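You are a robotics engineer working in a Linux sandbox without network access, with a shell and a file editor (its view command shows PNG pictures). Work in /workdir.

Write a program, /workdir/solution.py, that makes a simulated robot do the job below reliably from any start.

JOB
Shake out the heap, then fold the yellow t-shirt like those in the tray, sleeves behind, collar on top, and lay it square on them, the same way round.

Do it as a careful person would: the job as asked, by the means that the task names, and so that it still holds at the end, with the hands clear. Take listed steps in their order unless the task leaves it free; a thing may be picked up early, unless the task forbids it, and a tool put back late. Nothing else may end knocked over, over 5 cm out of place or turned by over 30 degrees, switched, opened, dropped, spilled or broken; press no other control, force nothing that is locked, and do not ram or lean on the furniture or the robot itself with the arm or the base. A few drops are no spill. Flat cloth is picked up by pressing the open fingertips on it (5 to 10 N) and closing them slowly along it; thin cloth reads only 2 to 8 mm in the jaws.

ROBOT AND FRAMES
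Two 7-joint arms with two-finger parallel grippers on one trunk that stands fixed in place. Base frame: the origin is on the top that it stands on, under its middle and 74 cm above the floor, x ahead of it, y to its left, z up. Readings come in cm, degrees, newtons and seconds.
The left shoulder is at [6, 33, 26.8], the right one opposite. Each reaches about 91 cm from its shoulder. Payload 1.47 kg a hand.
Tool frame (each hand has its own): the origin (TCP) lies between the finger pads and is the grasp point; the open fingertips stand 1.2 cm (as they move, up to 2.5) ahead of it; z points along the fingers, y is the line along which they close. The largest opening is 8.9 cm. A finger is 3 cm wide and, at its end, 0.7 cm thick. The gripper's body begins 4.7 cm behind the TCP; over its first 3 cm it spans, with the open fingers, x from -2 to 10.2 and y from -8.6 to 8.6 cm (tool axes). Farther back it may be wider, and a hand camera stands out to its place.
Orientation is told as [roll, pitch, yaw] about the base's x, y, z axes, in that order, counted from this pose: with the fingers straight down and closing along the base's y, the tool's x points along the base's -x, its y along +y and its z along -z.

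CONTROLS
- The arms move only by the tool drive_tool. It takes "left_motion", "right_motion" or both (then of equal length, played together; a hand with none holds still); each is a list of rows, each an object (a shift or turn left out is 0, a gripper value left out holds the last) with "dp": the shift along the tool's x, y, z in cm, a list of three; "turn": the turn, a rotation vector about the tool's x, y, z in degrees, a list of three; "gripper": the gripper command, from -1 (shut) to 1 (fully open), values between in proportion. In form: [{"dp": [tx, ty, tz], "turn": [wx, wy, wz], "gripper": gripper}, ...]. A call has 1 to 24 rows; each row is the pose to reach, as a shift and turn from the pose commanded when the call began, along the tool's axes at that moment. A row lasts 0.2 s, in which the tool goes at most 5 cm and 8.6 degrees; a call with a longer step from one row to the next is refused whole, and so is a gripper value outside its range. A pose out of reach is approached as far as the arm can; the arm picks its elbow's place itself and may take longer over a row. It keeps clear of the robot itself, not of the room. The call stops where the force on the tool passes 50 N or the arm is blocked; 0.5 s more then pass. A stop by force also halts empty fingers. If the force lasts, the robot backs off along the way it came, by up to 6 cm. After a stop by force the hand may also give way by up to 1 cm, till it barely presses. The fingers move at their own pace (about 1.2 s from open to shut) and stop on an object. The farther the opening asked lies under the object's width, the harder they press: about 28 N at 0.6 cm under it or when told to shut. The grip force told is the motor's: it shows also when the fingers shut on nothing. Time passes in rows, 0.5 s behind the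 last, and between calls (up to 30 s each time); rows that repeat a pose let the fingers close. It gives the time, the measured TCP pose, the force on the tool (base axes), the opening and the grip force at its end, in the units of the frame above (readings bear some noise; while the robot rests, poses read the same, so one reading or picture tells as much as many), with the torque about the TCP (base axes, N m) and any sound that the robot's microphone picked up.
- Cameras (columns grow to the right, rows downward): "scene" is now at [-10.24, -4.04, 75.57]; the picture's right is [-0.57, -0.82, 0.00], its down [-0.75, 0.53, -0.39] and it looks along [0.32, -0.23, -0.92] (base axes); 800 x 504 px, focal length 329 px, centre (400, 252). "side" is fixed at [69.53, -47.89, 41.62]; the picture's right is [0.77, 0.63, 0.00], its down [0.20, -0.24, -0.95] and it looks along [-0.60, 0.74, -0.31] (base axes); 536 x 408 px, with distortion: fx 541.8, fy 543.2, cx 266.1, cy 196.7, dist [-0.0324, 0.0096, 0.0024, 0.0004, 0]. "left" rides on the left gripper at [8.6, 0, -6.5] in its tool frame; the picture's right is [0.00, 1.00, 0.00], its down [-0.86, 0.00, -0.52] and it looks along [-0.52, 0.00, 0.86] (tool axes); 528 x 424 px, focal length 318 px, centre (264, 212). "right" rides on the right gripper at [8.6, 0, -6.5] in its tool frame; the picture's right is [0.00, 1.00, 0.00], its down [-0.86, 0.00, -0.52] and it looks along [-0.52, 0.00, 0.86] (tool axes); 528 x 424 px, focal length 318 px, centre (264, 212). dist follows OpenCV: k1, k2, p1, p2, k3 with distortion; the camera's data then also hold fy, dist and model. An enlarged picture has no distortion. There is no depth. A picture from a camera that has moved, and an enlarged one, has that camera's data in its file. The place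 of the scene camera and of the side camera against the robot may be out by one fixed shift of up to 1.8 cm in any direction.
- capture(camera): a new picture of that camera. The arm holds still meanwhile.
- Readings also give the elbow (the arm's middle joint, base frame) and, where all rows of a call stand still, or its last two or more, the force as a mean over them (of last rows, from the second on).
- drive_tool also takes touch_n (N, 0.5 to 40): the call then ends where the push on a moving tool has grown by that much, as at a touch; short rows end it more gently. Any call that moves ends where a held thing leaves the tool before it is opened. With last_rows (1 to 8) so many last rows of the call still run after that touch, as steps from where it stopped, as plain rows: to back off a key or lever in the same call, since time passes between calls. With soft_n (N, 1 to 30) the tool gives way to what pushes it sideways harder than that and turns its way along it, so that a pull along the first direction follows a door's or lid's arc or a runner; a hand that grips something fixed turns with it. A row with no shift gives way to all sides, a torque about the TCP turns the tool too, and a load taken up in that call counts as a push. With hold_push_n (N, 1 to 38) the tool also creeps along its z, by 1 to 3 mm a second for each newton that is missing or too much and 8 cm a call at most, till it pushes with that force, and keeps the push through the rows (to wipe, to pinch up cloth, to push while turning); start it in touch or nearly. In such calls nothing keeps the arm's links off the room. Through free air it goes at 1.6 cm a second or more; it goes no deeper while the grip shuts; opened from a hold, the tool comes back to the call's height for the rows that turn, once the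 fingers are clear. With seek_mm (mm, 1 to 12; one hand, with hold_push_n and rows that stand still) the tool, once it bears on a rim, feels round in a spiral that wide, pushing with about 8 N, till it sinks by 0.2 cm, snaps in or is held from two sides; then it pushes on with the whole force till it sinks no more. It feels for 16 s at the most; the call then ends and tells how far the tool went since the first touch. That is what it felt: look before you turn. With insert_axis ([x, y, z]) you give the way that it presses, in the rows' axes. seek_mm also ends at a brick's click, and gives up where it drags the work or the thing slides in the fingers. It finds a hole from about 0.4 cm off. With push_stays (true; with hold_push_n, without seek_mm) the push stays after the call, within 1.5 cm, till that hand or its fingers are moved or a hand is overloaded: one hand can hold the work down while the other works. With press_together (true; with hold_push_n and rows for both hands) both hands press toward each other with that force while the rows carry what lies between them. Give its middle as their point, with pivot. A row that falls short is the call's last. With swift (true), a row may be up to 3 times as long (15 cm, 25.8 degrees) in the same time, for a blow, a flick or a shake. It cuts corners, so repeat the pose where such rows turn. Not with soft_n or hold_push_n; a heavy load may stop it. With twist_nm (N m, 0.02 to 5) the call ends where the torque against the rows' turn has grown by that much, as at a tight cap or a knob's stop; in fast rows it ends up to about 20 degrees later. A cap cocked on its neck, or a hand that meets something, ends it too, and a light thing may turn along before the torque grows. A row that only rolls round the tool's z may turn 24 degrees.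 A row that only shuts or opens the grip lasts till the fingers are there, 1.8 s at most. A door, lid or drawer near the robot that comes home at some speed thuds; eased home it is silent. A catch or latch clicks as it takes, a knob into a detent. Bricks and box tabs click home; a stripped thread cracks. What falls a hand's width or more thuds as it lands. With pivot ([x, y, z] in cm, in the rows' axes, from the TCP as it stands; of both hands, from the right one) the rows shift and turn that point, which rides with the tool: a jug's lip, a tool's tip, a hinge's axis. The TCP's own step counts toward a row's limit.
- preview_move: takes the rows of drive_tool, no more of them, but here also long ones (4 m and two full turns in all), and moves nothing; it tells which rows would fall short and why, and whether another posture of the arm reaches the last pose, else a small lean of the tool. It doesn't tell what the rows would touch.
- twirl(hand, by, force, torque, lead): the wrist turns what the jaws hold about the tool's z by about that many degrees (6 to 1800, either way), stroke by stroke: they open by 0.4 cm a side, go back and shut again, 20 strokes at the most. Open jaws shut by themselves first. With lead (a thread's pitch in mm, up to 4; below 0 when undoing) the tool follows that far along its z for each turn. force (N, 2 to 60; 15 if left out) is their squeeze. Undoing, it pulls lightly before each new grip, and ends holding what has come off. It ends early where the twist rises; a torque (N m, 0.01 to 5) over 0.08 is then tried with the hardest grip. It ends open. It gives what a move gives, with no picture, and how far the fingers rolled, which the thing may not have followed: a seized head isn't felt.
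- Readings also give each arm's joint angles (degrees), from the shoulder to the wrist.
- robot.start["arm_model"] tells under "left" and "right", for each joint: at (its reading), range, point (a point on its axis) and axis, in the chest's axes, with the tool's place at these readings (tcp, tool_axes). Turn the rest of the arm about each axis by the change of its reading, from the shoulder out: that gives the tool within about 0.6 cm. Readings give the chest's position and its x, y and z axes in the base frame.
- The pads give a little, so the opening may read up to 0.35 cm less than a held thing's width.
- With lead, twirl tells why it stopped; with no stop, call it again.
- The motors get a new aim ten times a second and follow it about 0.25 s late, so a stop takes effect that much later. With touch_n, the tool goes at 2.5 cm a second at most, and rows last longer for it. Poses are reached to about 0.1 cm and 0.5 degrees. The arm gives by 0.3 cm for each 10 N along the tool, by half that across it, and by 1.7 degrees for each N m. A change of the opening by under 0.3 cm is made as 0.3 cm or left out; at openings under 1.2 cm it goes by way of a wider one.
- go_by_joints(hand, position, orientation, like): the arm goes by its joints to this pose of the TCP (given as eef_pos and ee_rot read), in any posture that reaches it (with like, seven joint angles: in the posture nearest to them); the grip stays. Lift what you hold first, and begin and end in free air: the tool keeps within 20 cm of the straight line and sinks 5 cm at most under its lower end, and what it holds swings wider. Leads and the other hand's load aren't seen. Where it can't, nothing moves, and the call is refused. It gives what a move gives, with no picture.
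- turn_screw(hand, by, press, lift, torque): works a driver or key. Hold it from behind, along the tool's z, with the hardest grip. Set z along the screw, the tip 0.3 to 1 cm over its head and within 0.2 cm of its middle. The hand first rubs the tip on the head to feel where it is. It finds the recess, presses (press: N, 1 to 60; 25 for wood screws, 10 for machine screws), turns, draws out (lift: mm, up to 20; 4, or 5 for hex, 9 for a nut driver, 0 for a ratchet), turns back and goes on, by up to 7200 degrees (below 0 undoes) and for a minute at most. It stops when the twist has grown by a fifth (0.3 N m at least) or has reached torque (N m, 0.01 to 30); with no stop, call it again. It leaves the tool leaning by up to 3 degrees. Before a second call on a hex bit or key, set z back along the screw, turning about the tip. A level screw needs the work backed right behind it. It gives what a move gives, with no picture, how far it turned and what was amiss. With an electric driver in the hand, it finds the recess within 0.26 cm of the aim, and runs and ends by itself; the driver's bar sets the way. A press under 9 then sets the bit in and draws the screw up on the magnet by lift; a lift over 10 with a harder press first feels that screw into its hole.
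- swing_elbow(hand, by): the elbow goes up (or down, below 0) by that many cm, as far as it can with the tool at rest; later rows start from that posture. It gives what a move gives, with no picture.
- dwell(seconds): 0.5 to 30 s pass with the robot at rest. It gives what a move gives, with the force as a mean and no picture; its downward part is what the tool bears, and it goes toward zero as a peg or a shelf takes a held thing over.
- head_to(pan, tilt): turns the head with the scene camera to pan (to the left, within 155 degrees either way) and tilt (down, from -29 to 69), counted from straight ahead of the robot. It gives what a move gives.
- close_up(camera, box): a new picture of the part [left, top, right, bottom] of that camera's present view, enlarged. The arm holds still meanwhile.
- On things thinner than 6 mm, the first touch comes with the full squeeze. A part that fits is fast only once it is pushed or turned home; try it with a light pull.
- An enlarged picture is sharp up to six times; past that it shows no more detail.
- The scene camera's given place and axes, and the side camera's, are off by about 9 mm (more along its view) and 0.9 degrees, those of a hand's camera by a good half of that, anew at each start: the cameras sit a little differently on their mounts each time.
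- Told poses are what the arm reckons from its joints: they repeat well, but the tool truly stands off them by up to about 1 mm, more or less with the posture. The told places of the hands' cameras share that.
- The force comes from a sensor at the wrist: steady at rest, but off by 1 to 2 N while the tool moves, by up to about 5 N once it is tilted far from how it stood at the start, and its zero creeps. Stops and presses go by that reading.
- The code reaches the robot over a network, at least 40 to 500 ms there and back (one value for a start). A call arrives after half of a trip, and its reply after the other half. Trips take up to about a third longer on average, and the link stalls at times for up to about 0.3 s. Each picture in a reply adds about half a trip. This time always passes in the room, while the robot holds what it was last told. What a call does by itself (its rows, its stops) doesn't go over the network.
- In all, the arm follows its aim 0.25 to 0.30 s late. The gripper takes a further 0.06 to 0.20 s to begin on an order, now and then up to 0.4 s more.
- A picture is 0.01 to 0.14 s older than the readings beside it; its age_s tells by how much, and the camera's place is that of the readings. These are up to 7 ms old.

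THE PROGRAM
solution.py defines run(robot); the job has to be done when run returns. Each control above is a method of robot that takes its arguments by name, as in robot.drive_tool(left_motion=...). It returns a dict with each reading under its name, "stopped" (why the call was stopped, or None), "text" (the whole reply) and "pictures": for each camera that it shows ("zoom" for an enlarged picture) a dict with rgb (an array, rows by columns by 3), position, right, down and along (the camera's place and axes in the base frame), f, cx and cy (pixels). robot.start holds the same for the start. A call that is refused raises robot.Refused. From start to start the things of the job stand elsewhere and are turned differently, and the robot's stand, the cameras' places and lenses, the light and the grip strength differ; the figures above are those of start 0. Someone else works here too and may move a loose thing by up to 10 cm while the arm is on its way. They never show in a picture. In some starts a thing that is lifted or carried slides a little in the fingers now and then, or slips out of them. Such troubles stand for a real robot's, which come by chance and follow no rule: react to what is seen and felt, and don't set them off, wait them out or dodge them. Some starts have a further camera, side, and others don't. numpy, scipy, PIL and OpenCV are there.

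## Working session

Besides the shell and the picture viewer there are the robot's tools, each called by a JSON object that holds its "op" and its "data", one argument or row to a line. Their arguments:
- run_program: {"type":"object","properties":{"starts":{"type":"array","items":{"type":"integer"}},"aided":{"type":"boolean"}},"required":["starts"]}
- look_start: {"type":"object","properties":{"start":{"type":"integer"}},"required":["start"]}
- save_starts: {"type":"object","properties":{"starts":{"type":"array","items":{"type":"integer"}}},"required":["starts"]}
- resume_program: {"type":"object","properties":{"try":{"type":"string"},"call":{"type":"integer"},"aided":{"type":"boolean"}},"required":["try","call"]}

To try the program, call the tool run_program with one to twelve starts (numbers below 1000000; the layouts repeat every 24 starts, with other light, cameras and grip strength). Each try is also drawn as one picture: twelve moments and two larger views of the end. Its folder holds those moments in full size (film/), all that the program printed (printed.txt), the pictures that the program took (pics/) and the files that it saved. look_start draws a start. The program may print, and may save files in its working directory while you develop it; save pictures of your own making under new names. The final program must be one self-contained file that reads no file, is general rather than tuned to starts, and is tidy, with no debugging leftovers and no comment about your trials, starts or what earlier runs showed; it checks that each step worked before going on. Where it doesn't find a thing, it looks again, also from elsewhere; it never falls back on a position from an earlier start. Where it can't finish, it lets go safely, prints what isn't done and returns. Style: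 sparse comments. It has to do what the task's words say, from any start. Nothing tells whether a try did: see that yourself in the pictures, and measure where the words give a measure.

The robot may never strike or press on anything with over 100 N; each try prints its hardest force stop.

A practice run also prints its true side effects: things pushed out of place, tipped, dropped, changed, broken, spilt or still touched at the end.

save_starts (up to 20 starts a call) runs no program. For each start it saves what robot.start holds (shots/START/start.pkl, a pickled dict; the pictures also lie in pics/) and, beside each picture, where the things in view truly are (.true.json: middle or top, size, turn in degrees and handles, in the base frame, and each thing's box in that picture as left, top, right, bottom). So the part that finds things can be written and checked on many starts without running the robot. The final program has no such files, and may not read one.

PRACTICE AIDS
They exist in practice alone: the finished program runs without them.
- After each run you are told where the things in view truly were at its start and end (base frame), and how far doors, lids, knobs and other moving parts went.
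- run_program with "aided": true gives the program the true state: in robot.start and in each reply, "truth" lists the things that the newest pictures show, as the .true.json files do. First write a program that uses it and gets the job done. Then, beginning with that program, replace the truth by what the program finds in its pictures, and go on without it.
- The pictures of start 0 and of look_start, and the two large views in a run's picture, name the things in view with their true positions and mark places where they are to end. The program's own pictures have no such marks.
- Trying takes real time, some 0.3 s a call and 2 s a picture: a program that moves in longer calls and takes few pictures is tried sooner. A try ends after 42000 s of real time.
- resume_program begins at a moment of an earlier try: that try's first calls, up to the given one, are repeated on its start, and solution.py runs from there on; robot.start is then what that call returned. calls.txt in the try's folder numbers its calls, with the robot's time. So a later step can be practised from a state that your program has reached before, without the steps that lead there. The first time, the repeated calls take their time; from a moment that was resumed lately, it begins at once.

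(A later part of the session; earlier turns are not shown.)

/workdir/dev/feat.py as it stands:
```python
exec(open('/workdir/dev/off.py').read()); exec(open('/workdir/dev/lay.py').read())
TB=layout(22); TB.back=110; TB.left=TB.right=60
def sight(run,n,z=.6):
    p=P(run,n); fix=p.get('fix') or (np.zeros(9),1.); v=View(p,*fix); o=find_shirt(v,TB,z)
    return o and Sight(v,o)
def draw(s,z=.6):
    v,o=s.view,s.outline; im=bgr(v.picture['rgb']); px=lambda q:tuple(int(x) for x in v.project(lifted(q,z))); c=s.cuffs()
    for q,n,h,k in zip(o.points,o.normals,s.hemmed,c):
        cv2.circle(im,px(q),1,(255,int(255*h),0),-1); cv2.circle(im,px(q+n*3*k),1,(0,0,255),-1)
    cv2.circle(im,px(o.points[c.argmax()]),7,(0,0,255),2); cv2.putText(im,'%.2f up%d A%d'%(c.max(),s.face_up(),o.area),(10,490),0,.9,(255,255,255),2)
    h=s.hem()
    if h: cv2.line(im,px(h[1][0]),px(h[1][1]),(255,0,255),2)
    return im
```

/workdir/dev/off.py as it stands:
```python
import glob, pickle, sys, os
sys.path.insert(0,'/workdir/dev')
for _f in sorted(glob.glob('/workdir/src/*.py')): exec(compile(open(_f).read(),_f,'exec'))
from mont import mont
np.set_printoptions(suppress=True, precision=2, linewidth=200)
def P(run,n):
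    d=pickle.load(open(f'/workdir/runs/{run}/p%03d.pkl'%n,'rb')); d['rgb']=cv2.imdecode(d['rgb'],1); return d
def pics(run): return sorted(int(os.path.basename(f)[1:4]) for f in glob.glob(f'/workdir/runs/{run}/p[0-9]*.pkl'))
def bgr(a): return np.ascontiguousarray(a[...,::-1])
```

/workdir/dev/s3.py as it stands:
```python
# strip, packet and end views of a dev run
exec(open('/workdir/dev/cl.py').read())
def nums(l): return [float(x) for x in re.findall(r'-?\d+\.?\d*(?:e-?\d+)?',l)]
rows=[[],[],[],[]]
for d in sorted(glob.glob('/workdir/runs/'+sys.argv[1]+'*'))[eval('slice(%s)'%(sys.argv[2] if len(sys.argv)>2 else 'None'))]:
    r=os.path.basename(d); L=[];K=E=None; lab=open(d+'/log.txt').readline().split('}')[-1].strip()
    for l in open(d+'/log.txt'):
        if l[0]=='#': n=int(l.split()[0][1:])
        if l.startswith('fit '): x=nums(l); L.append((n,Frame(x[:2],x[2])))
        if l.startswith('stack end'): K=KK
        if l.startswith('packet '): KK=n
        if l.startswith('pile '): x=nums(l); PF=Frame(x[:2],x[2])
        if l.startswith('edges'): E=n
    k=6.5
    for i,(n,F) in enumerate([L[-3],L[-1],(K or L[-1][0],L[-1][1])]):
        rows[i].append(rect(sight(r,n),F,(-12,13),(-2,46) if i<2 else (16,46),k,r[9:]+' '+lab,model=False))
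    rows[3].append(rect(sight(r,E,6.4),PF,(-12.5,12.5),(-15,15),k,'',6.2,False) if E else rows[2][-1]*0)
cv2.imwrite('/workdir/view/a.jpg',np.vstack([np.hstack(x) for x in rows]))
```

```bash
cd /workdir; mkdir -p dev/src_v9; cp src/*.py dev/src_v9/; cat src/a_motion.py
```

```text
"""Shake out a heaped t-shirt, fold it and stack it on the pile in the tray.

Units are cm, degrees and newtons, in the robot's base frame.
"""
import contextlib
import itertools
import re

import cv2
import numpy as np
from scipy import ndimage
from scipy.optimize import least_squares
from scipy.spatial import cKDTree
from scipy.spatial.transform import Rotation

HANDS = ("left", "right")
OTHER = {"left": "right", "right": "left"}
SIDE = {"left": 1, "right": -1}
SHOULDER = {hand: np.array([6.0, 33.0 * SIDE[hand], 26.8]) for hand in HANDS}
UPPER_ARM, FOREARM, WRIST_OFFSET, HAND_LENGTH = 29.8, 35.1, 7.6, 24.7
FULL_OPENING = 8.9
TOOL_DOWN = np.diag([-1.0, 1.0, -1.0])

# A pose is [x, y, z, heading of the tool's x, lean of the wrist to x and to y, opening].
XY, Z, HEADING, LEAN, OPENING = slice(0, 2), 2, 3, slice(4, 6), 6


class Setback(Exception):
    """A step did not work; the job can go on from a fresh look."""


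class OutOfReach(Setback):
    """The arms cannot do a move; nothing has been moved."""


class TrayMoved(Setback):
    """The pile's colour shows beside its known place."""


class Spoilt(Exception):
    """The shirt has to be shaken out again."""


class GiveUp(Exception):
    """The job cannot be finished."""


def unit(vector):
    vector = np.asarray(vector, float)
    return vector / np.maximum(np.linalg.norm(vector, axis=-1, keepdims=True), 1e-9)


def length(vector):
    return np.linalg.norm(vector, axis=-1)


def direction(angle):
    return np.stack([np.cos(np.radians(angle)), np.sin(np.radians(angle))], -1)


def bearing(vector):
    vector = np.asarray(vector, float)
    return np.degrees(np.arctan2(vector[..., 1], vector[..., 0]))


def wrap(angle):
    return (angle + 180) % 360 - 180


def lifted(xy, z):
    xy = np.asarray(xy, float)
    return np.concatenate([xy, np.full(xy.shape[:-1] + (1,), float(z))], -1)


def pose(xy, z, heading, lean=(0, 0), opening=0.0):
    return np.array([xy[0], xy[1], z, heading, lean[0], lean[1], opening], float)


def altered(base, xy=None, z=None, heading=None, lean=None, opening=None):
    result = base.copy()
    for index, value in ((XY, xy), (Z, z), (HEADING, heading), (LEAN, lean), (OPENING, opening)):
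        if value is not None:
            result[index] = value
    return result


def tool_axes(poses):
    lean = np.radians(length(poses[..., LEAN]))[..., None]
    tool_z = -np.concatenate([np.sin(lean) * unit(poses[..., LEAN]), np.cos(lean)], -1)
    tool_x = unit(np.cross(tool_z, lifted(direction(poses[..., HEADING] + 90), 0)))
    return np.stack([tool_x, np.cross(tool_z, tool_x), tool_z], -1)


def tip_reach(opening):
    """How far the fingertips stand ahead of the TCP."""
    return 5.5 * np.sqrt(1 - (opening / 11 - 0.164) ** 2) - 3.0


def at_tips(poses, sign=1):
    """Poses of the TCP as poses of the point between the fingertips, or back with sign -1."""
    result = np.array(poses, float)
    result[..., :3] += sign * tip_reach(result[..., OPENING:]) * tool_axes(result)[..., 2]
    return result


def azimuth(hand, xy):
    """Bearing from the shoulder, continuous on the way through the robot's middle."""
    inward = -70 * SIDE[hand]
    return wrap(bearing(np.asarray(xy)[..., :2] - SHOULDER[hand][:2]) - inward) + inward


def rest_pose(hand, behind=False):
    x, y, z = (-20, 27, 34) if behind else (30, 50, 24)
    return pose((x, y * SIDE[hand]), z, azimuth(hand, (x, y * SIDE[hand])), opening=3.0)


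def swing(hand, start, goal, count=6):
    """Way points from start to goal round the arm's own column, tucked in where they pass the mast."""
    def polar(at):
        return np.r_[azimuth(hand, at), length(at[XY] - SHOULDER[hand][:2]), at[2:]]

    knots, marks = [polar(start), polar(goal)], [0, 1]
    behind = [abs(knot[0]) > 105 for knot in knots]
    if behind[0] != behind[1]:
        turns = [knot[HEADING] - knot[0] for knot in knots]
        for share, angle in zip((1 / 3, 2 / 3), (135, 75) if behind[0] else (75, 135)):
            angle *= -SIDE[hand]
            knots.insert(-1, pose((angle, 19.5), max(start[Z], goal[Z]), angle + np.interp(share, (0, 1), turns),
                                  opening=goal[OPENING]))
        marks = np.linspace(0, 1, 4)
    way = np.stack([np.interp(np.linspace(0, 1, count + 1)[1:], marks, column) for column in np.transpose(knots)], -1)
    way[:, XY] = SHOULDER[hand][:2] + way[:, 1:2] * direction(way[:, 0])
    return list(way)


def subdivide(ways, step, turn):
    """Cuts the hands' ways (start included) into common rows."""
    ways = {hand: np.array(way) for hand, way in ways.items()}
    need = 1e-3
    for way in ways.values():
        change = np.diff(way, axis=0)
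        axes = tool_axes(way[:-1] + np.multiply.outer(np.linspace(0, 1, 13), change))
        cosines = (np.sum(axes[1:] * axes[:-1], axis=(-1, -2)) - 1) / 2
        angle = 12 * np.degrees(np.arccos(np.clip(cosines, -1, 1))).max(0)
        need = np.maximum(need, np.maximum(length(change[:, :3]) / step, angle / turn))
    marks = np.concatenate([i + np.arange(1, n + 1) / n for i, n in enumerate(np.ceil(need))])
    return {hand: np.stack([np.interp(marks, np.arange(len(way)), column) for column in way.T], -1)
            for hand, way in ways.items()}


def arm_spheres(hand, poses):
    """A rough sphere model of the arm with its elbow up, and its margin to the joint limits."""
    axes = tool_axes(poses)
    tool_x, tool_y, tool_z = axes[..., 0], axes[..., 1], axes[..., 2]
    tcp, shoulder = poses[:, :3], SHOULDER[hand]
    top = tcp - HAND_LENGTH * tool_z
    outward = unit((top - shoulder) * (1, 1, 0))
    across = np.cross((0, 0, 1), outward)
    offset = unit(np.cross(across, tool_z))
    for _ in range(2):
        wrist = top + WRIST_OFFSET * offset
        span = length(wrist - shoulder)[:, None]
        line = unit(wrist - shoulder)
        foot = np.clip((span ** 2 + UPPER_ARM ** 2 - FOREARM ** 2) / (2 * span), -29, 29)
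        up = unit(np.cross(line, across))
        elbow = shoulder + foot * line + np.sqrt(UPPER_ARM ** 2 - foot ** 2) * up
        forearm = unit(elbow - wrist)
        forearm = unit(forearm + 0.23 * np.cross(across, forearm))
        offset = unit(forearm - tool_z * np.sum(forearm * tool_z, -1, keepdims=True) + 0.1 * offset)
    roll = np.degrees(np.arccos(np.clip(-np.sum(offset * tool_x, -1), -1, 1)))
    roll = np.maximum(roll, np.abs(poses[:, HEADING] - azimuth(hand, top)) - 30)
    bend = np.degrees(np.arccos(np.clip(-np.sum(forearm * tool_z, -1), -1, 1)))
    downward = np.degrees(np.arcsin(np.clip(np.sum(np.cross(forearm, across) * tool_z, -1), -1, 1)))
    limits = np.min([span[:, 0] - 12.5, 64.5 - span[:, 0], (172 - roll) / 6, (bend - 10) / 3,
                     downward / 3 + 1, (200 - np.abs(azimuth(hand, top))) / 3], axis=0)
    body = tcp - 8 * tool_z
    spheres = [(tcp, 2.5), (body + 4 * tool_y, 3.5), (body - 4 * tool_y, 3.5),
               (body + 10 * tool_x, 2.8), (tcp - 16 * tool_z, 4.5), (top, 5), (wrist, 5.5)]
    spheres += [(wrist + share * (elbow - wrist), 5.5) for share in (0.25, 0.5, 0.75, 1)]
    spheres += [((elbow + shoulder) / 2, 7)]
    return np.stack([np.c_[centre, np.full(len(poses), radius)] for centre, radius in spheres], 1), limits


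MAST = np.array([(0, 0, 2, 4.8), (3, 0, 8, 3), (-7, 0, 6, 4), (-12.2, 0, 76.5, 6)]
                + [(np.interp(z, (12, 28, 42, 56, 70), (-0.4, -5, -7.3, -6.9, -13.4)), 0, z,
                    np.interp(z, (12, 28, 42, 56, 70), (1.4, 2.3, 0.1, 6.2, 3.1))) for z in range(12, 70, 5)])
MAST_BERTH = np.outer((0, 0, 0, 0, 0, -0.9, 2.2, 2, -0.7, -1, 5.5, 0), (0, 0, 0, 1))
COLUMNS = {hand: np.array([(*SHOULDER[hand][:2], z, r) for z, r in ((2, 6.5), (10, 6), (18, 6), (27, 9))])
           for hand in HANDS}
LEANS = np.vstack([(0, 0)] + [size * direction(np.arange(count) * 360 / count)
                              for size, count in ((9, 8), (18, 12), (28, 12), (42, 12), (60, 12))])


def gap(spheres, others):
    spheres, others = spheres[..., :, None, :].astype(np.float32), others[..., None, :, :].astype(np.float32)
    apart = np.sqrt(sum((spheres[..., axis] - others[..., axis]) ** 2 for axis in range(3)))
    return (apart - spheres[..., 3] - others[..., 3]).min(axis=(-1, -2))


def arm_room(hand, poses):
    """The arm's spheres, and its least room in cm to the trunk, the table and the joint limits."""
    spheres, limits = arm_spheres(hand, poses.reshape(-1, 7))
    height = (spheres[:, 1:, 2] - spheres[:, 1:, 3]).min(1)
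    room = np.min([limits, 2 * height - 3, gap(spheres + MAST_BERTH, MAST), gap(spheres, COLUMNS[OTHER[hand]]),
                   gap(spheres[:, :6], COLUMNS[hand])], axis=0)
    return spheres.reshape(poses.shape[:-1] + (-1, 4)), room.reshape(poses.shape[:-1])


def cheapest_chain(costs, changes):
    total, trail = costs[0], []
    for cost in costs[1:]:
        trail.append((total + changes).argmin(1))
        total = (total + changes).min(1) + cost
    chain = [total.argmin()]
    for before in trail[::-1]:
        chain.append(before[chain[-1]])
    return chain[::-1]


class Posture:
    """The leans open to one hand along a way of its fingertips; the first pose is kept as it is."""

    def __init__(self, hand, tips):
        options = np.repeat(np.array(tips)[:, None], len(LEANS), 1)
        pinching = (options[..., Z] < 4) & (options[..., OPENING] > 3.5)
        closing = direction(options[..., HEADING] + 90)
        rocking = np.sum(closing * LEANS, -1)
        options[..., LEAN] += LEANS - (pinching * np.clip(rocking, -7, 7))[..., None] * closing
        self.options = at_tips(options.reshape(-1, 7), -1).reshape(options.shape)
        self.spheres, self.room = arm_room(hand, self.options)
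        askew = pinching * ((rocking / 13) ** 4 + (length(LEANS) / 30) ** 4)
        self.unfit = askew > 3.5
        self.effort = length(LEANS) / 60 + (length(LEANS) / 60) ** 2 + askew + 12 * self.unfit
        self.effort[0, 1:] = 1e6
        self.doubt = 1.5 * pinching[:, :1]

    def choose(self, other=None):
        room = self.room if other is None else np.minimum(self.room, gap(self.spheres, other[:, None]))
        costs = self.effort + np.maximum(3 + self.doubt - room, 0) ** 2 / 2
        self.chain = np.arange(len(costs)), cheapest_chain(costs, (length(LEANS - LEANS[:, None]) / 25) ** 2)
        self.way, self.margins, self.cost = self.options[self.chain], room[self.chain], costs[self.chain][1:].sum()
        return self.spheres[self.chain]

    def distrust(self, index):
        """Asks for more room round a pose that the arm turned out not to reach."""
        self.doubt[max(index - 1, 1):index + 2] += 2
        self.effort[index, self.chain[1][index]] += 10


class Route:
    """Ways for the hands' postures, cut into stages, with the tools leant so that the arms keep clear."""

    def __init__(self, starts, postures, counts):
        self.starts, self.postures, self.counts = starts, postures, counts
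        spheres = {hand: postures[hand].choose() if hand in postures else arm_room(hand, starts[hand][None])[0]
                   for hand in HANDS}
        for hand in [*postures, *postures][:2 * len(postures) - 1]:
            spheres[hand] = postures[hand].choose(spheres[OTHER[hand]])
        cuts = np.cumsum([1, *counts])
        self.ways = {hand: posture.way for hand, posture in postures.items()}
        self.stages = [{hand: list(way[start:end]) for hand, way in self.ways.items()}
                       for start, end in zip(cuts, cuts[1:])]
        self.margin = min(posture.margins[1:].min() for posture in postures.values())
        self.cost = sum(posture.cost for posture in postures.values())

    def resembles(self, other):
        return self.ways.keys() == other.ways.keys() and self.counts == other.counts and all(
            np.median(length(way[:, :4] - other.ways[hand][:, :4])) < 10 for hand, way in self.ways.items())

    def replanned(self):
        return Route(self.starts, self.postures, self.counts)

    def landmarks(self, count):
        """The indices of the poses that best describe the route."""
        points = np.hstack([way[:, :6] * (1, 1, 1, 0.15, 0.4, 0.4) for way in self.ways.values()])
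        kept = list(range(len(points)))
        while len(kept) > count + 1:
            before, at, after = points[kept[:-2]], points[kept[1:-1]], points[kept[2:]]
            del kept[1 + np.argmin(length(at - before) + length(after - at) - 0.9 * length(after - before))]
        return kept[1:]


class Arms:
    """Moves the hands along ways, which are lists of poses, one list a hand."""

    def __init__(self, robot):
        self.robot = robot
        self.state = robot.start
        self.opening = {hand: self.width(hand) for hand in HANDS}

    def call(self, name, **arguments):
        reply = getattr(self.robot, name)(**arguments)
        if "left_eef_pos" in reply:
            self.state = reply
        return reply

    def width(self, hand):
        return self.state[hand + "_width"]

    def force(self, hand):
        return np.array(self.state[hand + "_ft_force"], float)

    def at(self, hand):
        """The commanded pose: the measured one less what the arm gives under its load."""
        turn = Rotation.from_euler("xyz", self.state[hand + "_ee_rot"], degrees=True)
        axes = turn.as_matrix() @ TOOL_DOWN
        position = np.array(self.state[hand + "_eef_pos"]) - 0.025 * self.force(hand)
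        lean = unit(-axes[:2, 2]) * np.degrees(np.arccos(np.clip(-axes[2, 2], -1, 1)))
        near = azimuth(hand, position) + SIDE[hand] * self.state[hand + "_joint angles"][6]
        return pose(position, position[2], near + wrap(bearing(axes[:, 0]) - near), lean, self.opening[hand])

    def motions(self, rows):
        result = {}
        for hand, poses in rows.items():
            start = self.at(hand)
            frame = tool_axes(start)
            shifts = (poses[:, :3] - start[:3]) @ frame
            turns = Rotation.from_matrix(frame.T @ tool_axes(poses)).as_rotvec(degrees=True)
            grips = np.clip(2 * poses[:, OPENING] / FULL_OPENING - 1, -1, 1)
            result[hand + "_motion"] = [{"dp": dp.tolist(), "turn": turn.tolist(), "gripper": float(grip)}
                                        for dp, turn, grip in zip(shifts, turns, grips)]
        return result

    def follow(self, ways, step=4.0, **options):
        """Step is the travel a row; longer ones are run swiftly. A row that falls short is skipped."""
        if step > 4.2:
            options["swift"] = True
        skips = 0
        while any(len(way) for way in ways.values()):
            rows = subdivide({hand: [self.at(hand), *way] for hand, way in ways.items()},
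                             step, min(2.2 * step, 22) if step > 4.2 else 7.0)
            total = len(next(iter(rows.values())))
            count = -(-total // -(-total // 24))
            try:
                reply = self.call("drive_tool", **self.motions({hand: rows[hand][:count] for hand in rows}), **options)
            except self.robot.Refused as refusal:
                raise Setback(f"a move was refused: {refusal}")
            stopped = reply["stopped"]
            blocked = re.search(r"row (\d+) \((\w+) hand\).*robot's body", stopped or "")
            if blocked and self.spare_mast(blocked[2], 12):
                count, skips, stopped = int(blocked[1]) - 1, skips + 3, None
            short = re.search(r"out of reach[^:]*: row (\d+)", reply["text"])
            if short and int(short[1]) < count:
                count, skips = int(short[1]), skips + 1
            self.opening.update({hand: poses[max(count - 1, 0), OPENING] for hand, poses in rows.items()})
            if stopped and "touch_n" in options:
                return
            if stopped or skips > 6:
                raise Setback(stopped or "the way is out of reach")
            ways = {hand: poses[count:] for hand, poses in rows.items()}
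        if any(length(self.at(hand)[XY] - poses[-1, XY]) > 2 for hand, poses in rows.items()):
            raise Setback("a hand did not arrive")

    def vetted(self, route, tries=6):
        """The route, replanned till the robot's own preview finds it in reach, or None."""
        for _ in range(tries):
            route = route.replanned()
            marks = route.landmarks(24)
            rows = {hand: way[marks] for hand, way in route.ways.items()}
            try:
                reply = self.call("preview_move", **self.motions(rows))
            except self.robot.Refused:
                return route if route.margin > 0 else None
            short = re.findall(r"(left|right) hand would fall short: row (\d+)", reply["text"])
            if not short:
                return route
            for hand, row in short:
                print("short", hand, marks[int(row) - 1], route.ways[hand][marks[int(row) - 1]], route.postures[hand].margins[marks[int(row) - 1]])  # DEV
                route.postures[hand].distrust(marks[int(row) - 1])
        return None

    def poses(self):
        return {hand: self.at(hand) for hand in HANDS}

    def tip(self, hand):
        return at_tips(self.at(hand))

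    def route(self, tips):
        postures = {hand: Posture(hand, [self.tip(hand), *way]) for hand, way in tips.items()}
        return Route(self.poses(), postures, [len(next(iter(tips.values())))])

    def park(self, behind, hands=HANDS):
        """Takes the hands out of the camera's way, elbows up and wrists unwound."""
        goals = {hand: rest_pose(hand, behind) for hand in hands}
        far = [hand for hand in hands if length(self.at(hand)[:4] - goals[hand][:4]) > 3]
        while far:
            ways = {hand: swing(hand, self.tip(hand), at_tips(goals[hand])) for hand in far}
            route = self.route(ways)
            if route.margin < 2:
                route = max([route] + [self.route({hand: ways[hand]}) for hand in far], key=lambda r: r.margin)
            try:
                self.follow(route.stages[0], 9.0)
            except Setback:
                pass
            far = [hand for hand in far if hand not in route.stages[0]]
        for hand, goal in goals.items():
            angles = self.state[hand + "_joint angles"]
            if max(abs(angles[2]), abs(angles[4])) > 25 or length(self.at(hand)[:4] - goal[:4]) > 10:
                self.go_by_joints(hand, goal, (-SIDE[hand] * goal[HEADING], -35, 0, 140, 0, 75, 0))

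    def spare_mast(self, hand, least=0):
        """Swings the elbow of an arm that reaches past the mast away from it; tells whether there was need."""
        angles = np.array(self.state[hand + "_joint angles"])
        turn = min(max(angles[2] + 12, least), 158 - angles[0])
        near = angles[0] > 90 and abs(self.state[hand + "_elbow"][1]) < 27.5 and turn > 8
        if near:
            self.go_by_joints(hand, self.at(hand), angles + turn * np.array([1, 0, -1, 0, 0, 0, 0]))
        return near

    def go_by_joints(self, hand, goal, like):
        orientation = Rotation.from_matrix(tool_axes(goal) @ TOOL_DOWN).as_euler("xyz", degrees=True)
        with contextlib.suppress(self.robot.Refused):
            self.call("go_by_joints", hand=hand, position=goal[:3].tolist(), orientation=orientation.tolist(),
                      like=[float(angle) for angle in like])
```

```bash
cd /workdir; python3 dev/s3.py 050 0,12; ls runs | tail -14; for d in runs/050*; do echo $d; head -1 $d/log.txt; grep -E "^(side|edges|collar|corner)" $d/log.txt | cut -c1-150; done | head -120
```

```text
048_start430
048_start431
050_start480
050_start481
050_start482
050_start484
050_start485
050_start487
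050_start488
050_start493
050_start497
050_start499
050_start502
050_start503
runs/050_start480
{'limit': 6500, 'once': 1} 10 35
side -1 ['right', 'left'] 9.061312814269389 [-17.4  34. ] [-10.4  35.3]
side 1 ['left'] 0 [13.9 10.1] [ 3.1 10. ]
side 1 ['left'] 0 [19.  27.7] [-2.9 31.9]
edges [-0.8 -0.6 -0.1  1.1] 0.6509991885834268 [18.  23.3] 0.9067558810873577
collar 0.25
runs/050_start481
{'limit': 6500, 'once': 1} 13 35
side -1 ['right', 'left'] 8.81833506435566 [-16.9  31.6] [-10.4  33.2]
side 1 ['left'] 0 [14.  13.2] [ 3. 13.]
side 1 ['left'] 0 [16.8 27.2] [-2.9 32. ]
edges [-0.4  0.7 -0.9 -1.2] 0.7412443160615254 [17.5 22.3] 0.8967929251593705
collar 0.25
runs/050_start482
{'limit': 6500, 'once': 1} 10 30
side -1 ['right', 'left'] 9.123641608073035 [-17.6  30.8] [-10.5  32.5]
side 1 ['left'] 0 [14.  10.2] [ 3.3 10. ]
side 1 ['left'] 0 [20.3 27.2] [-3.6 33.4]
edges [ 0.5  0.8 -1.4  0.5] 7.803667426921592 [17.6 23.5] 0.8746911030710861
collar 0.25
runs/050_start484
{'limit': 6500, 'once': 1} 13 30
side -1 ['right', 'left'] 8.7333980740853 [-17.   33.3] [-10.4  35. ]
side 1 ['left'] 0 [14.  13.1] [ 3.2 13. ]
side 1 ['left'] 0 [18.4 27. ] [-3.8 33.3]
corner 1 9.70563653648446 3.3418545168763716 ['left']
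edges [-0.4  0.8 -0.7  0. ] -1.818333333790136 [18.  23.7] 0.8282515465679186
collar 0.5
runs/050_start485
{'limit': 6500, 'once': 1} 10 35
side -1 ['right', 'left'] 8.93906440183649 [-17.9  34.3] [-9.8 35.8]
side 1 ['left'] 0 [13.9 10.2] [ 3.1 10. ]
side 1 ['left'] 0 [16.7 30.7] [-0.4 33.7]
edges [-0.2  0.5 -1.1 -2. ] 2.4394657044904733 [17.8 20.9] 0.8869482676888727
collar 0.75
runs/050_start487
{'limit': 6500, 'once': 1} 13 35
side -1 ['right', 'left'] 8.688876736207854 [-18.8  30.8] [-8.5 32. ]
side 1 ['left'] 0 [13.9 13.1] [ 3. 13.]
side 1 ['left'] 0 [16.6 29.7] [-0.9 33.3]
edges [-0.2  0.9  0.1 -0.7] 0.38501344320744124 [18.9 23.1] 0.8598287296417615
collar 0.25
runs/050_start488
{'limit': 6500, 'once': 1} 10 30
side -1 ['right', 'left'] 9.089067027164404 [-18.8  31. ] [-8.9 32.8]
side 1 ['left'] 0 [14.1 10.1] [ 3. 10.]
side 1 ['left'] 0 [19.8 27.5] [-3.8 33.4]
edges [-0.7  0.8  0.1 -0.1] -3.589012866420447 [18.3 23.8] 0.8492590541961703
collar 0.5
runs/050_start493
{'limit': 6500, 'once': 1} 13 30
side -1 ['right', 'left'] 9.271114220921122 [-18.3  30.7] [-9.9 32.1]
side 1 ['left'] 0 [14.  13.2] [ 3.2 13. ]
side 1 ['left'] 0 [16.2 29. ] [-1.9 34.4]
edges [-0.2  0.5 -0.6 -1.4] 3.336311645291673 [17.9 21.7] 0.8953790352095994
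collar 2.25
runs/050_start497
{'limit': 6500, 'once': 1} 10 35
side -1 ['right', 'left'] 8.726537864653418 [-16.3  31.2] [-11.3  33. ]
side 1 ['left'] 0 [14.2 10.1] [ 3.1 10. ]
side 1 ['left'] 0 [17.5 27.6] [-2.7 32.1]
edges [ 1.   0.1 -0.5  1.1] 4.673676640773607 [19.4 24.2] 0.8436384686479598
collar 1.5
runs/050_start499
{'limit': 6500, 'once': 1} 13 35
side -1 ['right', 'left'] 9.25412326129524 [-17.8  34.2] [-10.1  36. ]
side 1 ['left'] 0 [14.1 13.1] [ 3.1 13. ]
side 1 ['left'] 0 [18.1 26.8] [-2.8 31.9]
edges [ 0.7  0.2 -0.4 -0.6] 1.8198222072001187 [19.1 22.7] 0.8764302521373561
collar 1.75
runs/050_start502
{'limit': 6500, 'once': 1} 13 30
side 1 ['right', 'left'] 9.095593150862301 [14.6 30. ] [11.2 32.4]
side -1 ['left', 'right'] 0.0 [-21.6  31.9] [ 2.7 31.6]
edges [-0.4 -0.4  0.2 -0. ] -0.5664675044949519 [18.6 22.7] 0.8442983282190613
collar 0.25
runs/050_start503
{'limit': 6500, 'once': 1} 10 30
side -1 ['right', 'left'] 9.142552616153877 [-18.7  30.9] [-9.2 32.7]
side 1 ['left'] 0 [14.  10.1] [ 3.3 10. ]
side 1 ['left'] 0 [19.7 27.1] [-3.7 33.4]
edges [ 1.3  0.  -0.3 -0.5] 1.1927252675976803 [20.  22.1] 0.8540843689890323
collar 1.25
```

View /workdir/view/a.jpg

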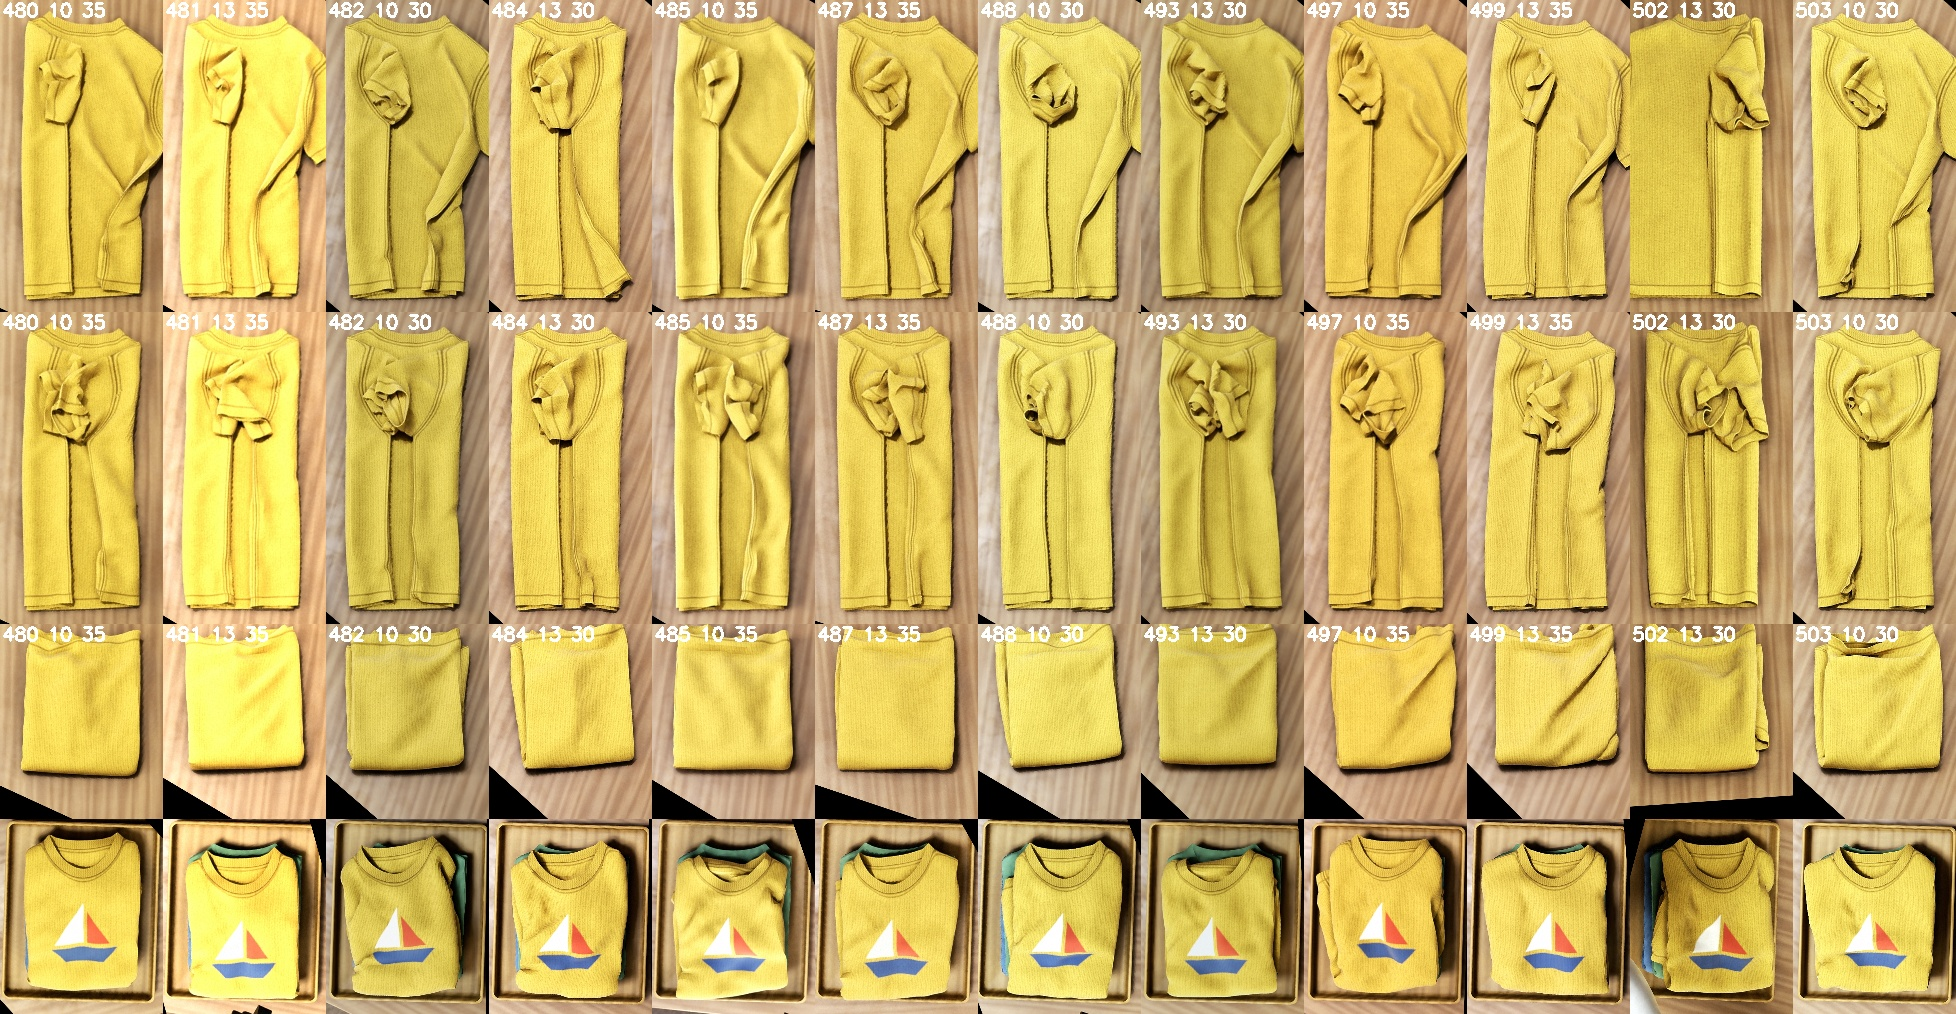

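```bash
cd /workdir; for d in runs/050*; do echo $d $(head -1 $d/log.txt | cut -d'}' -f2); grep -E "^(fit)" $d/log.txt | tail -3 | head -2 | sed 's/.*\[\[/   [[/'; grep -E "^(packet)" $d/log.txt | tail -2 | cut -c1-120 ; done
```

```text
runs/050_start480 10 35
   [[8.4, 8.7, 8.7, 8.4], [9.8, 11.2, 20.6, 19.2]]
   [[8.3, 8.7, 8.7, 8.4], [9.6, 9.4, 8.9, 9.5]]
packet [-56.3  12.5] 176.4827501136704 [18.2 22.5] 0.9270022913098728 0.2358060134306008
packet [-30.4 -20. ] 72.74437886484012 [18.  23.3] 0.9067558810873577 0.3475790413319153
runs/050_start481 13 35
   [[9.4, 9.6, 9.2, 9.0], [8.8, 8.8, 19.1, 16.4]]
   [[9.2, 9.4, 9.1, 9.0], [8.9, 8.9, 8.4, 8.6]]
packet [-58.5   4.7] 187.7270118612835 [17.8 21.7] 0.9367535982366715 0.10301400122963855
packet [-21.5 -23.2] 100.25301874949868 [17.5 22.3] 0.8967929251593705 0.664708604081893
runs/050_start482 10 30
   [[8.7, 9.2, 9.2, 9.2], [9.3, 10.3, 22.1, 18.7]]
   [[8.6, 9.1, 9.1, 9.2], [8.6, 8.5, 8.7, 9.6]]
packet [-60.8  -0.5] 195.76517598390814 [19.  21.6] 0.9082360225694999 0.7229161007098046
packet [-24.3 -21.8] 123.3291037416367 [17.6 23.5] 0.8746911030710861 1.0248919470956102
runs/050_start484 13 30
   [[8.2, 8.7, 8.8, 8.7], [9.7, 8.0, 8.4, 9.0]]
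   [[8.2, 8.7, 8.8, 8.7], [8.1, 8.0, 8.4, 8.9]]
packet [-60.8   3.6] 202.2257039783039 [18.2 21.7] 0.9254235922811548 0.26674593025473925
packet [-24.1 -17.4] 112.82021357134082 [18.  23.7] 0.8282515465679186 1.2526616678176223
runs/050_start485 10 35
   [[8.2, 8.7, 8.7, 8.6], [9.1, 10.5, 18.6, 18.6]]
   [[8.1, 8.6, 8.6, 8.6], [9.2, 9.3, 9.1, 9.0]]
packet [-58.4   4. ] -174.94700437338713 [18.4 22.2] 0.9095436964514184 0.48007034197819287
packet [-25.7 -24.6] 98.34790849778105 [17.8 20.9] 0.8869482676888727 0.8143126334862476
runs/050_start487 13 35
   [[8.1, 8.5, 8.8, 8.7], [8.8, 9.6, 18.5, 18.2]]
   [[7.9, 8.3, 8.7, 8.7], [9.2, 9.3, 9.2, 8.8]]
packet [-55.7  11.9] 173.09464570999572 [18.4 22. ] 0.9379007022795643 0.1670027261844389
packet [-27.9 -22.2] 85.81935081689541 [18.9 23.1] 0.8598287296417615 0.33891251644005926
runs/050_start488 10 30
   [[8.2, 8.4, 8.8, 8.8], [9.3, 9.6, 21.5, 18.8]]
   [[8.1, 8.5, 8.9, 9.1], [9.0, 8.8, 8.8, 9.1]]
packet [-58.6   4.2] 190.71225954147988 [18.4 22. ] 0.9058488424425117 0.45333168181704053
packet [-19.5 -21.9] 90.61145089858763 [18.3 23.8] 0.8492590541961703 1.080188359612178
runs/050_start493 13 30
   [[9.1, 9.2, 9.2, 9.2], [9.7, 9.5, 18.0, 17.4]]
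   [[9.0, 9.2, 9.4, 9.5], [9.7, 9.3, 8.6, 8.6]]
packet [-62.1  -0.8] 198.09634762375424 [18.3 21.9] 0.9412614494735146 0.1608287307489764
packet [-24.  -19.7] 114.08539698777076 [17.9 21.7] 0.8953790352095994 0.48291805718558223
runs/050_start497 10 35
   [[8.9, 8.8, 8.5, 8.6], [9.0, 11.4, 19.1, 18.8]]
   [[8.7, 8.8, 8.7, 8.8], [9.0, 8.8, 8.6, 8.7]]
packet [-62.2   0.9] 198.250848599024 [19.2 21.7] 0.8864021292007072 0.4009325248776143
packet [-24.8 -19.3] 122.13648613657494 [19.4 24.2] 0.8436384686479598 0.5931491971121954
runs/050_start499 13 35
   [[9.5, 9.5, 8.8, 8.5], [9.4, 9.4, 20.1, 16.5]]
   [[9.4, 9.5, 8.8, 8.5], [9.4, 9.0, 10.1, 10.2]]
packet [-61.6   3.1] -159.779596041646 [19.  22.8] 0.8706382039134528 0.2793744462518486
packet [-23.2 -17.2] 111.75220253938046 [19.1 22.7] 0.8764302521373561 0.5741678967576131
runs/050_start502 13 30
   [[15.9, 16.1, 23.5, 23.5], [8.1, 8.3, 9.3, 8.7]]
   [[9.2, 9.7, 9.8, 9.6], [7.7, 7.9, 9.4, 8.4]]
packet [62.7  9.1] -2.637697912119903 [19.1 23.3] 0.8621988593612175 0.6106645911543982
packet [ 31.4 -21.6] 104.01030077627337 [18.6 22.7] 0.8442983282190613 1.1886479965876617
runs/050_start503 10 30
   [[8.4, 9.0, 9.3, 9.4], [9.5, 9.6, 21.5, 17.8]]
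   [[8.3, 8.9, 9.3, 9.4], [9.6, 9.2, 9.0, 10.0]]
packet [-59.8   5.4] 198.0204478360133 [19.7 22.1] 0.8968018268431063 0.17703383810100526
packet [-29.1 -19.8] 118.3403239318621 [20.  22.1] 0.8540843689890323 1.1661291822793185
```

```bash
cd /workdir; cat dev/cl.py; cat dev/rv.py; grep -nE "^(fit|flat|side|drawn|SEE|STAGE)" runs/050_start502/log.txt | cut -c1-220
```

```text
# helpers for clean runs
exec(open('/workdir/dev/feat.py').read())
import json,re
np.set_printoptions(precision=1,suppress=True)
def load(f):
    d={k:np.array(v) if isinstance(v,list) else v for k,v in json.load(open(f[:-4]+'.json')).items()}; d['rgb']=cv2.imread(f)[...,::-1]; return d
def files(r): return sorted(glob.glob(f'/workdir/runs/{r}/pics/*.png'),key=lambda f:int(os.path.basename(f).split('_')[0]))
def head(r):
    sc=[f for f in files(r) if 'scene' in f and os.path.exists(f[:-4]+'.json')]
    H=Head(None); H.wide=next(p for p in map(load,sc) if abs(p['right'][1]+1)<.01 and abs(p['along'][2]+.883)<.01); H.balance_white(); return H
def csight(H,f,z=.6):
    v=H.view(load(f)); o=find_shirt(v,TB,z); return o and Sight(v,o)
def rect(s,fr,ur=(-28,28),vr=(-4,48),k=9,label='',z=.6,model=True):
    v=s.view; px=v.project(lifted(fr.place(grid(ur,vr,1/k)),z)).astype(np.float32)
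    im=np.ascontiguousarray(cv2.remap(bgr(v.picture['rgb']),px[...,0],px[...,1],1).transpose(1,0,2)[::-1])
    q=lambda uv:(int((uv[0]-ur[0])*k),int((vr[1]-uv[1])*k))
    if model:
        for u in(-9.4,0,9.4): cv2.line(im,q((u,-3)),q((u,47)),(0,0,255),1)
        for p in SHIRT: cv2.circle(im,q(p),1,(255,0,0),-1)
    cv2.putText(im,label,(2,16),0,.6,(255,255,255),2); return im
def sheet(ims,c):
    while len(ims)%c: ims.append(ims[0]*0)
    cv2.imwrite('/workdir/view/a.jpg',np.vstack([np.hstack(ims[i:i+c]) for i in range(0,len(ims),c)]))
exec(open('/workdir/dev/off.py').read())
import re
# rectified views of the shirt at each 'fit' line
def rect(r,n,fr,ur=(-14,27),vr=(-3,47),k=9):
    p=P(r,n); v=View(p,*p['fix']); g=grid(ur,vr,1/k); pts=lifted(fr.place(g),.6); px=v.project(pts).astype(np.float32)
    im=cv2.remap(bgr(p['rgb']),px[...,0],px[...,1],cv2.INTER_LINEAR); im=np.ascontiguousarray(im.transpose(1,0,2)[::-1])
    q=lambda uv:(int((uv[0]-ur[0])*k),int((vr[1]-uv[1])*k))
    for u in(-9.4,9.4): cv2.line(im,q((u,-3)),q((u,47)),(0,0,255),1)
    for t in p['truth'] or []:
        if 'yellow' in t['name']:
            for c in t['own_corners']: cv2.circle(im,q(fr.local(c[:2])),3,(255,0,0),-1)
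    return im
if __name__=='__main__':
  ims=[];lab=[]
  for r in sys.argv[3:]:
    L=[]
    for l in open(f'/workdir/runs/{r}/log.txt'):
        if l[0]=='#': n=int(l.split()[0][1:])
        if l.startswith('fit '): x=[float(a) for a in re.findall(r'-?\d+\.?\d*',l)]; L.append((n,Frame(x[:2],x[2])))
    for i in eval(sys.argv[2]):
        if i<len(L): ims.append(rect(r,*L[i])); lab.append(f'{r[9:]} {L[i][0]}')
  mont(ims,'/workdir/view/a.jpg',int(sys.argv[1]),1920//int(sys.argv[1]),lab)
2:STAGE survey
36:STAGE shake_out
39:SEE
67:SEE
114:SEE
122:STAGE shake_out
125:SEE
166:STAGE shake_out
169:SEE
210:STAGE shake_out
213:SEE
214:flat [29.4 22.4] -12.99287628940827 0.7652594367356422 3.830184448095152 [21.56537675654364, 14.568194078765863] False
255:STAGE shake_out
258:SEE
259:flat [30.6 22.6] -12.710698998116913 0.6919709508117738 3.3400733732775594 [19.76953549974148, 15.0618956875767] False
300:STAGE shake_out
303:SEE
304:flat [29.9 22.4] -14.522323424840247 0.7115432051854688 3.7841174004334874 [21.605050912388066, 12.332623656798026] False
345:STAGE shake_out
348:SEE
349:flat [30.4 22.9] -11.648124499993306 0.4367454984335279 2.4150138490678854 [21.056637516966276, 14.399881853204953] False
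390:STAGE shake_out
393:SEE
394:flat [30.  22.9] -12.487634207682222 0.2918218074153812 2.1472293967955074 [21.48280440104046, 15.608535290861104] False
435:STAGE shake_out
438:SEE
439:flat [30.5 22.4] -10.267234445423947 0.18270907108758153 0.8534785446139982 [20.934504392201372, 16.53579148332788] False
440:STAGE fold_sides
443:SEE
444:fit [30.5 22.4] -9.960758119978218 0.20101787071684854 0.7830270678663713 [[16.1, 16.1, 20.8, 20.0], [16.0, 16.1, 16.6, 14.5]]
464:side 1 ['right', 'left'] 9.095593150862301 [14.6 30. ] [11.2 32.4]
471:SEE
472:drawn [10.   0.1] 3.9552934308359937
486:STAGE fold_sides
489:SEE
490:fit [29.2 12.2] -5.429222424390748 0.17199925819171974 0.45511577233448824 [[15.9, 16.1, 23.5, 23.5], [8.1, 8.3, 9.3, 8.7]]
522:side -1 ['left', 'right'] 0.0 [-21.6  31.9] [ 2.7 31.6]
535:STAGE fold_sides
538:SEE
539:fit [28.9 11.3] -4.113316142685463 0.17028150368888031 0.59988416339782 [[9.2, 9.7, 9.8, 9.6], [7.7, 7.9, 9.4, 8.4]]
540:STAGE fold_in_half
543:SEE
545:fit [28.4 11.2] -4.18272179459607 0.22379488029973343 0.760082082994987 [[9.1, 9.7, 9.7, 9.6], [7.6, 7.7, 9.2, 8.3]]
577:STAGE fold_in_half
580:SEE
582:STAGE stack
588:SEE
627:STAGE pat_down
671:STAGE inspect
674:SEE
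```

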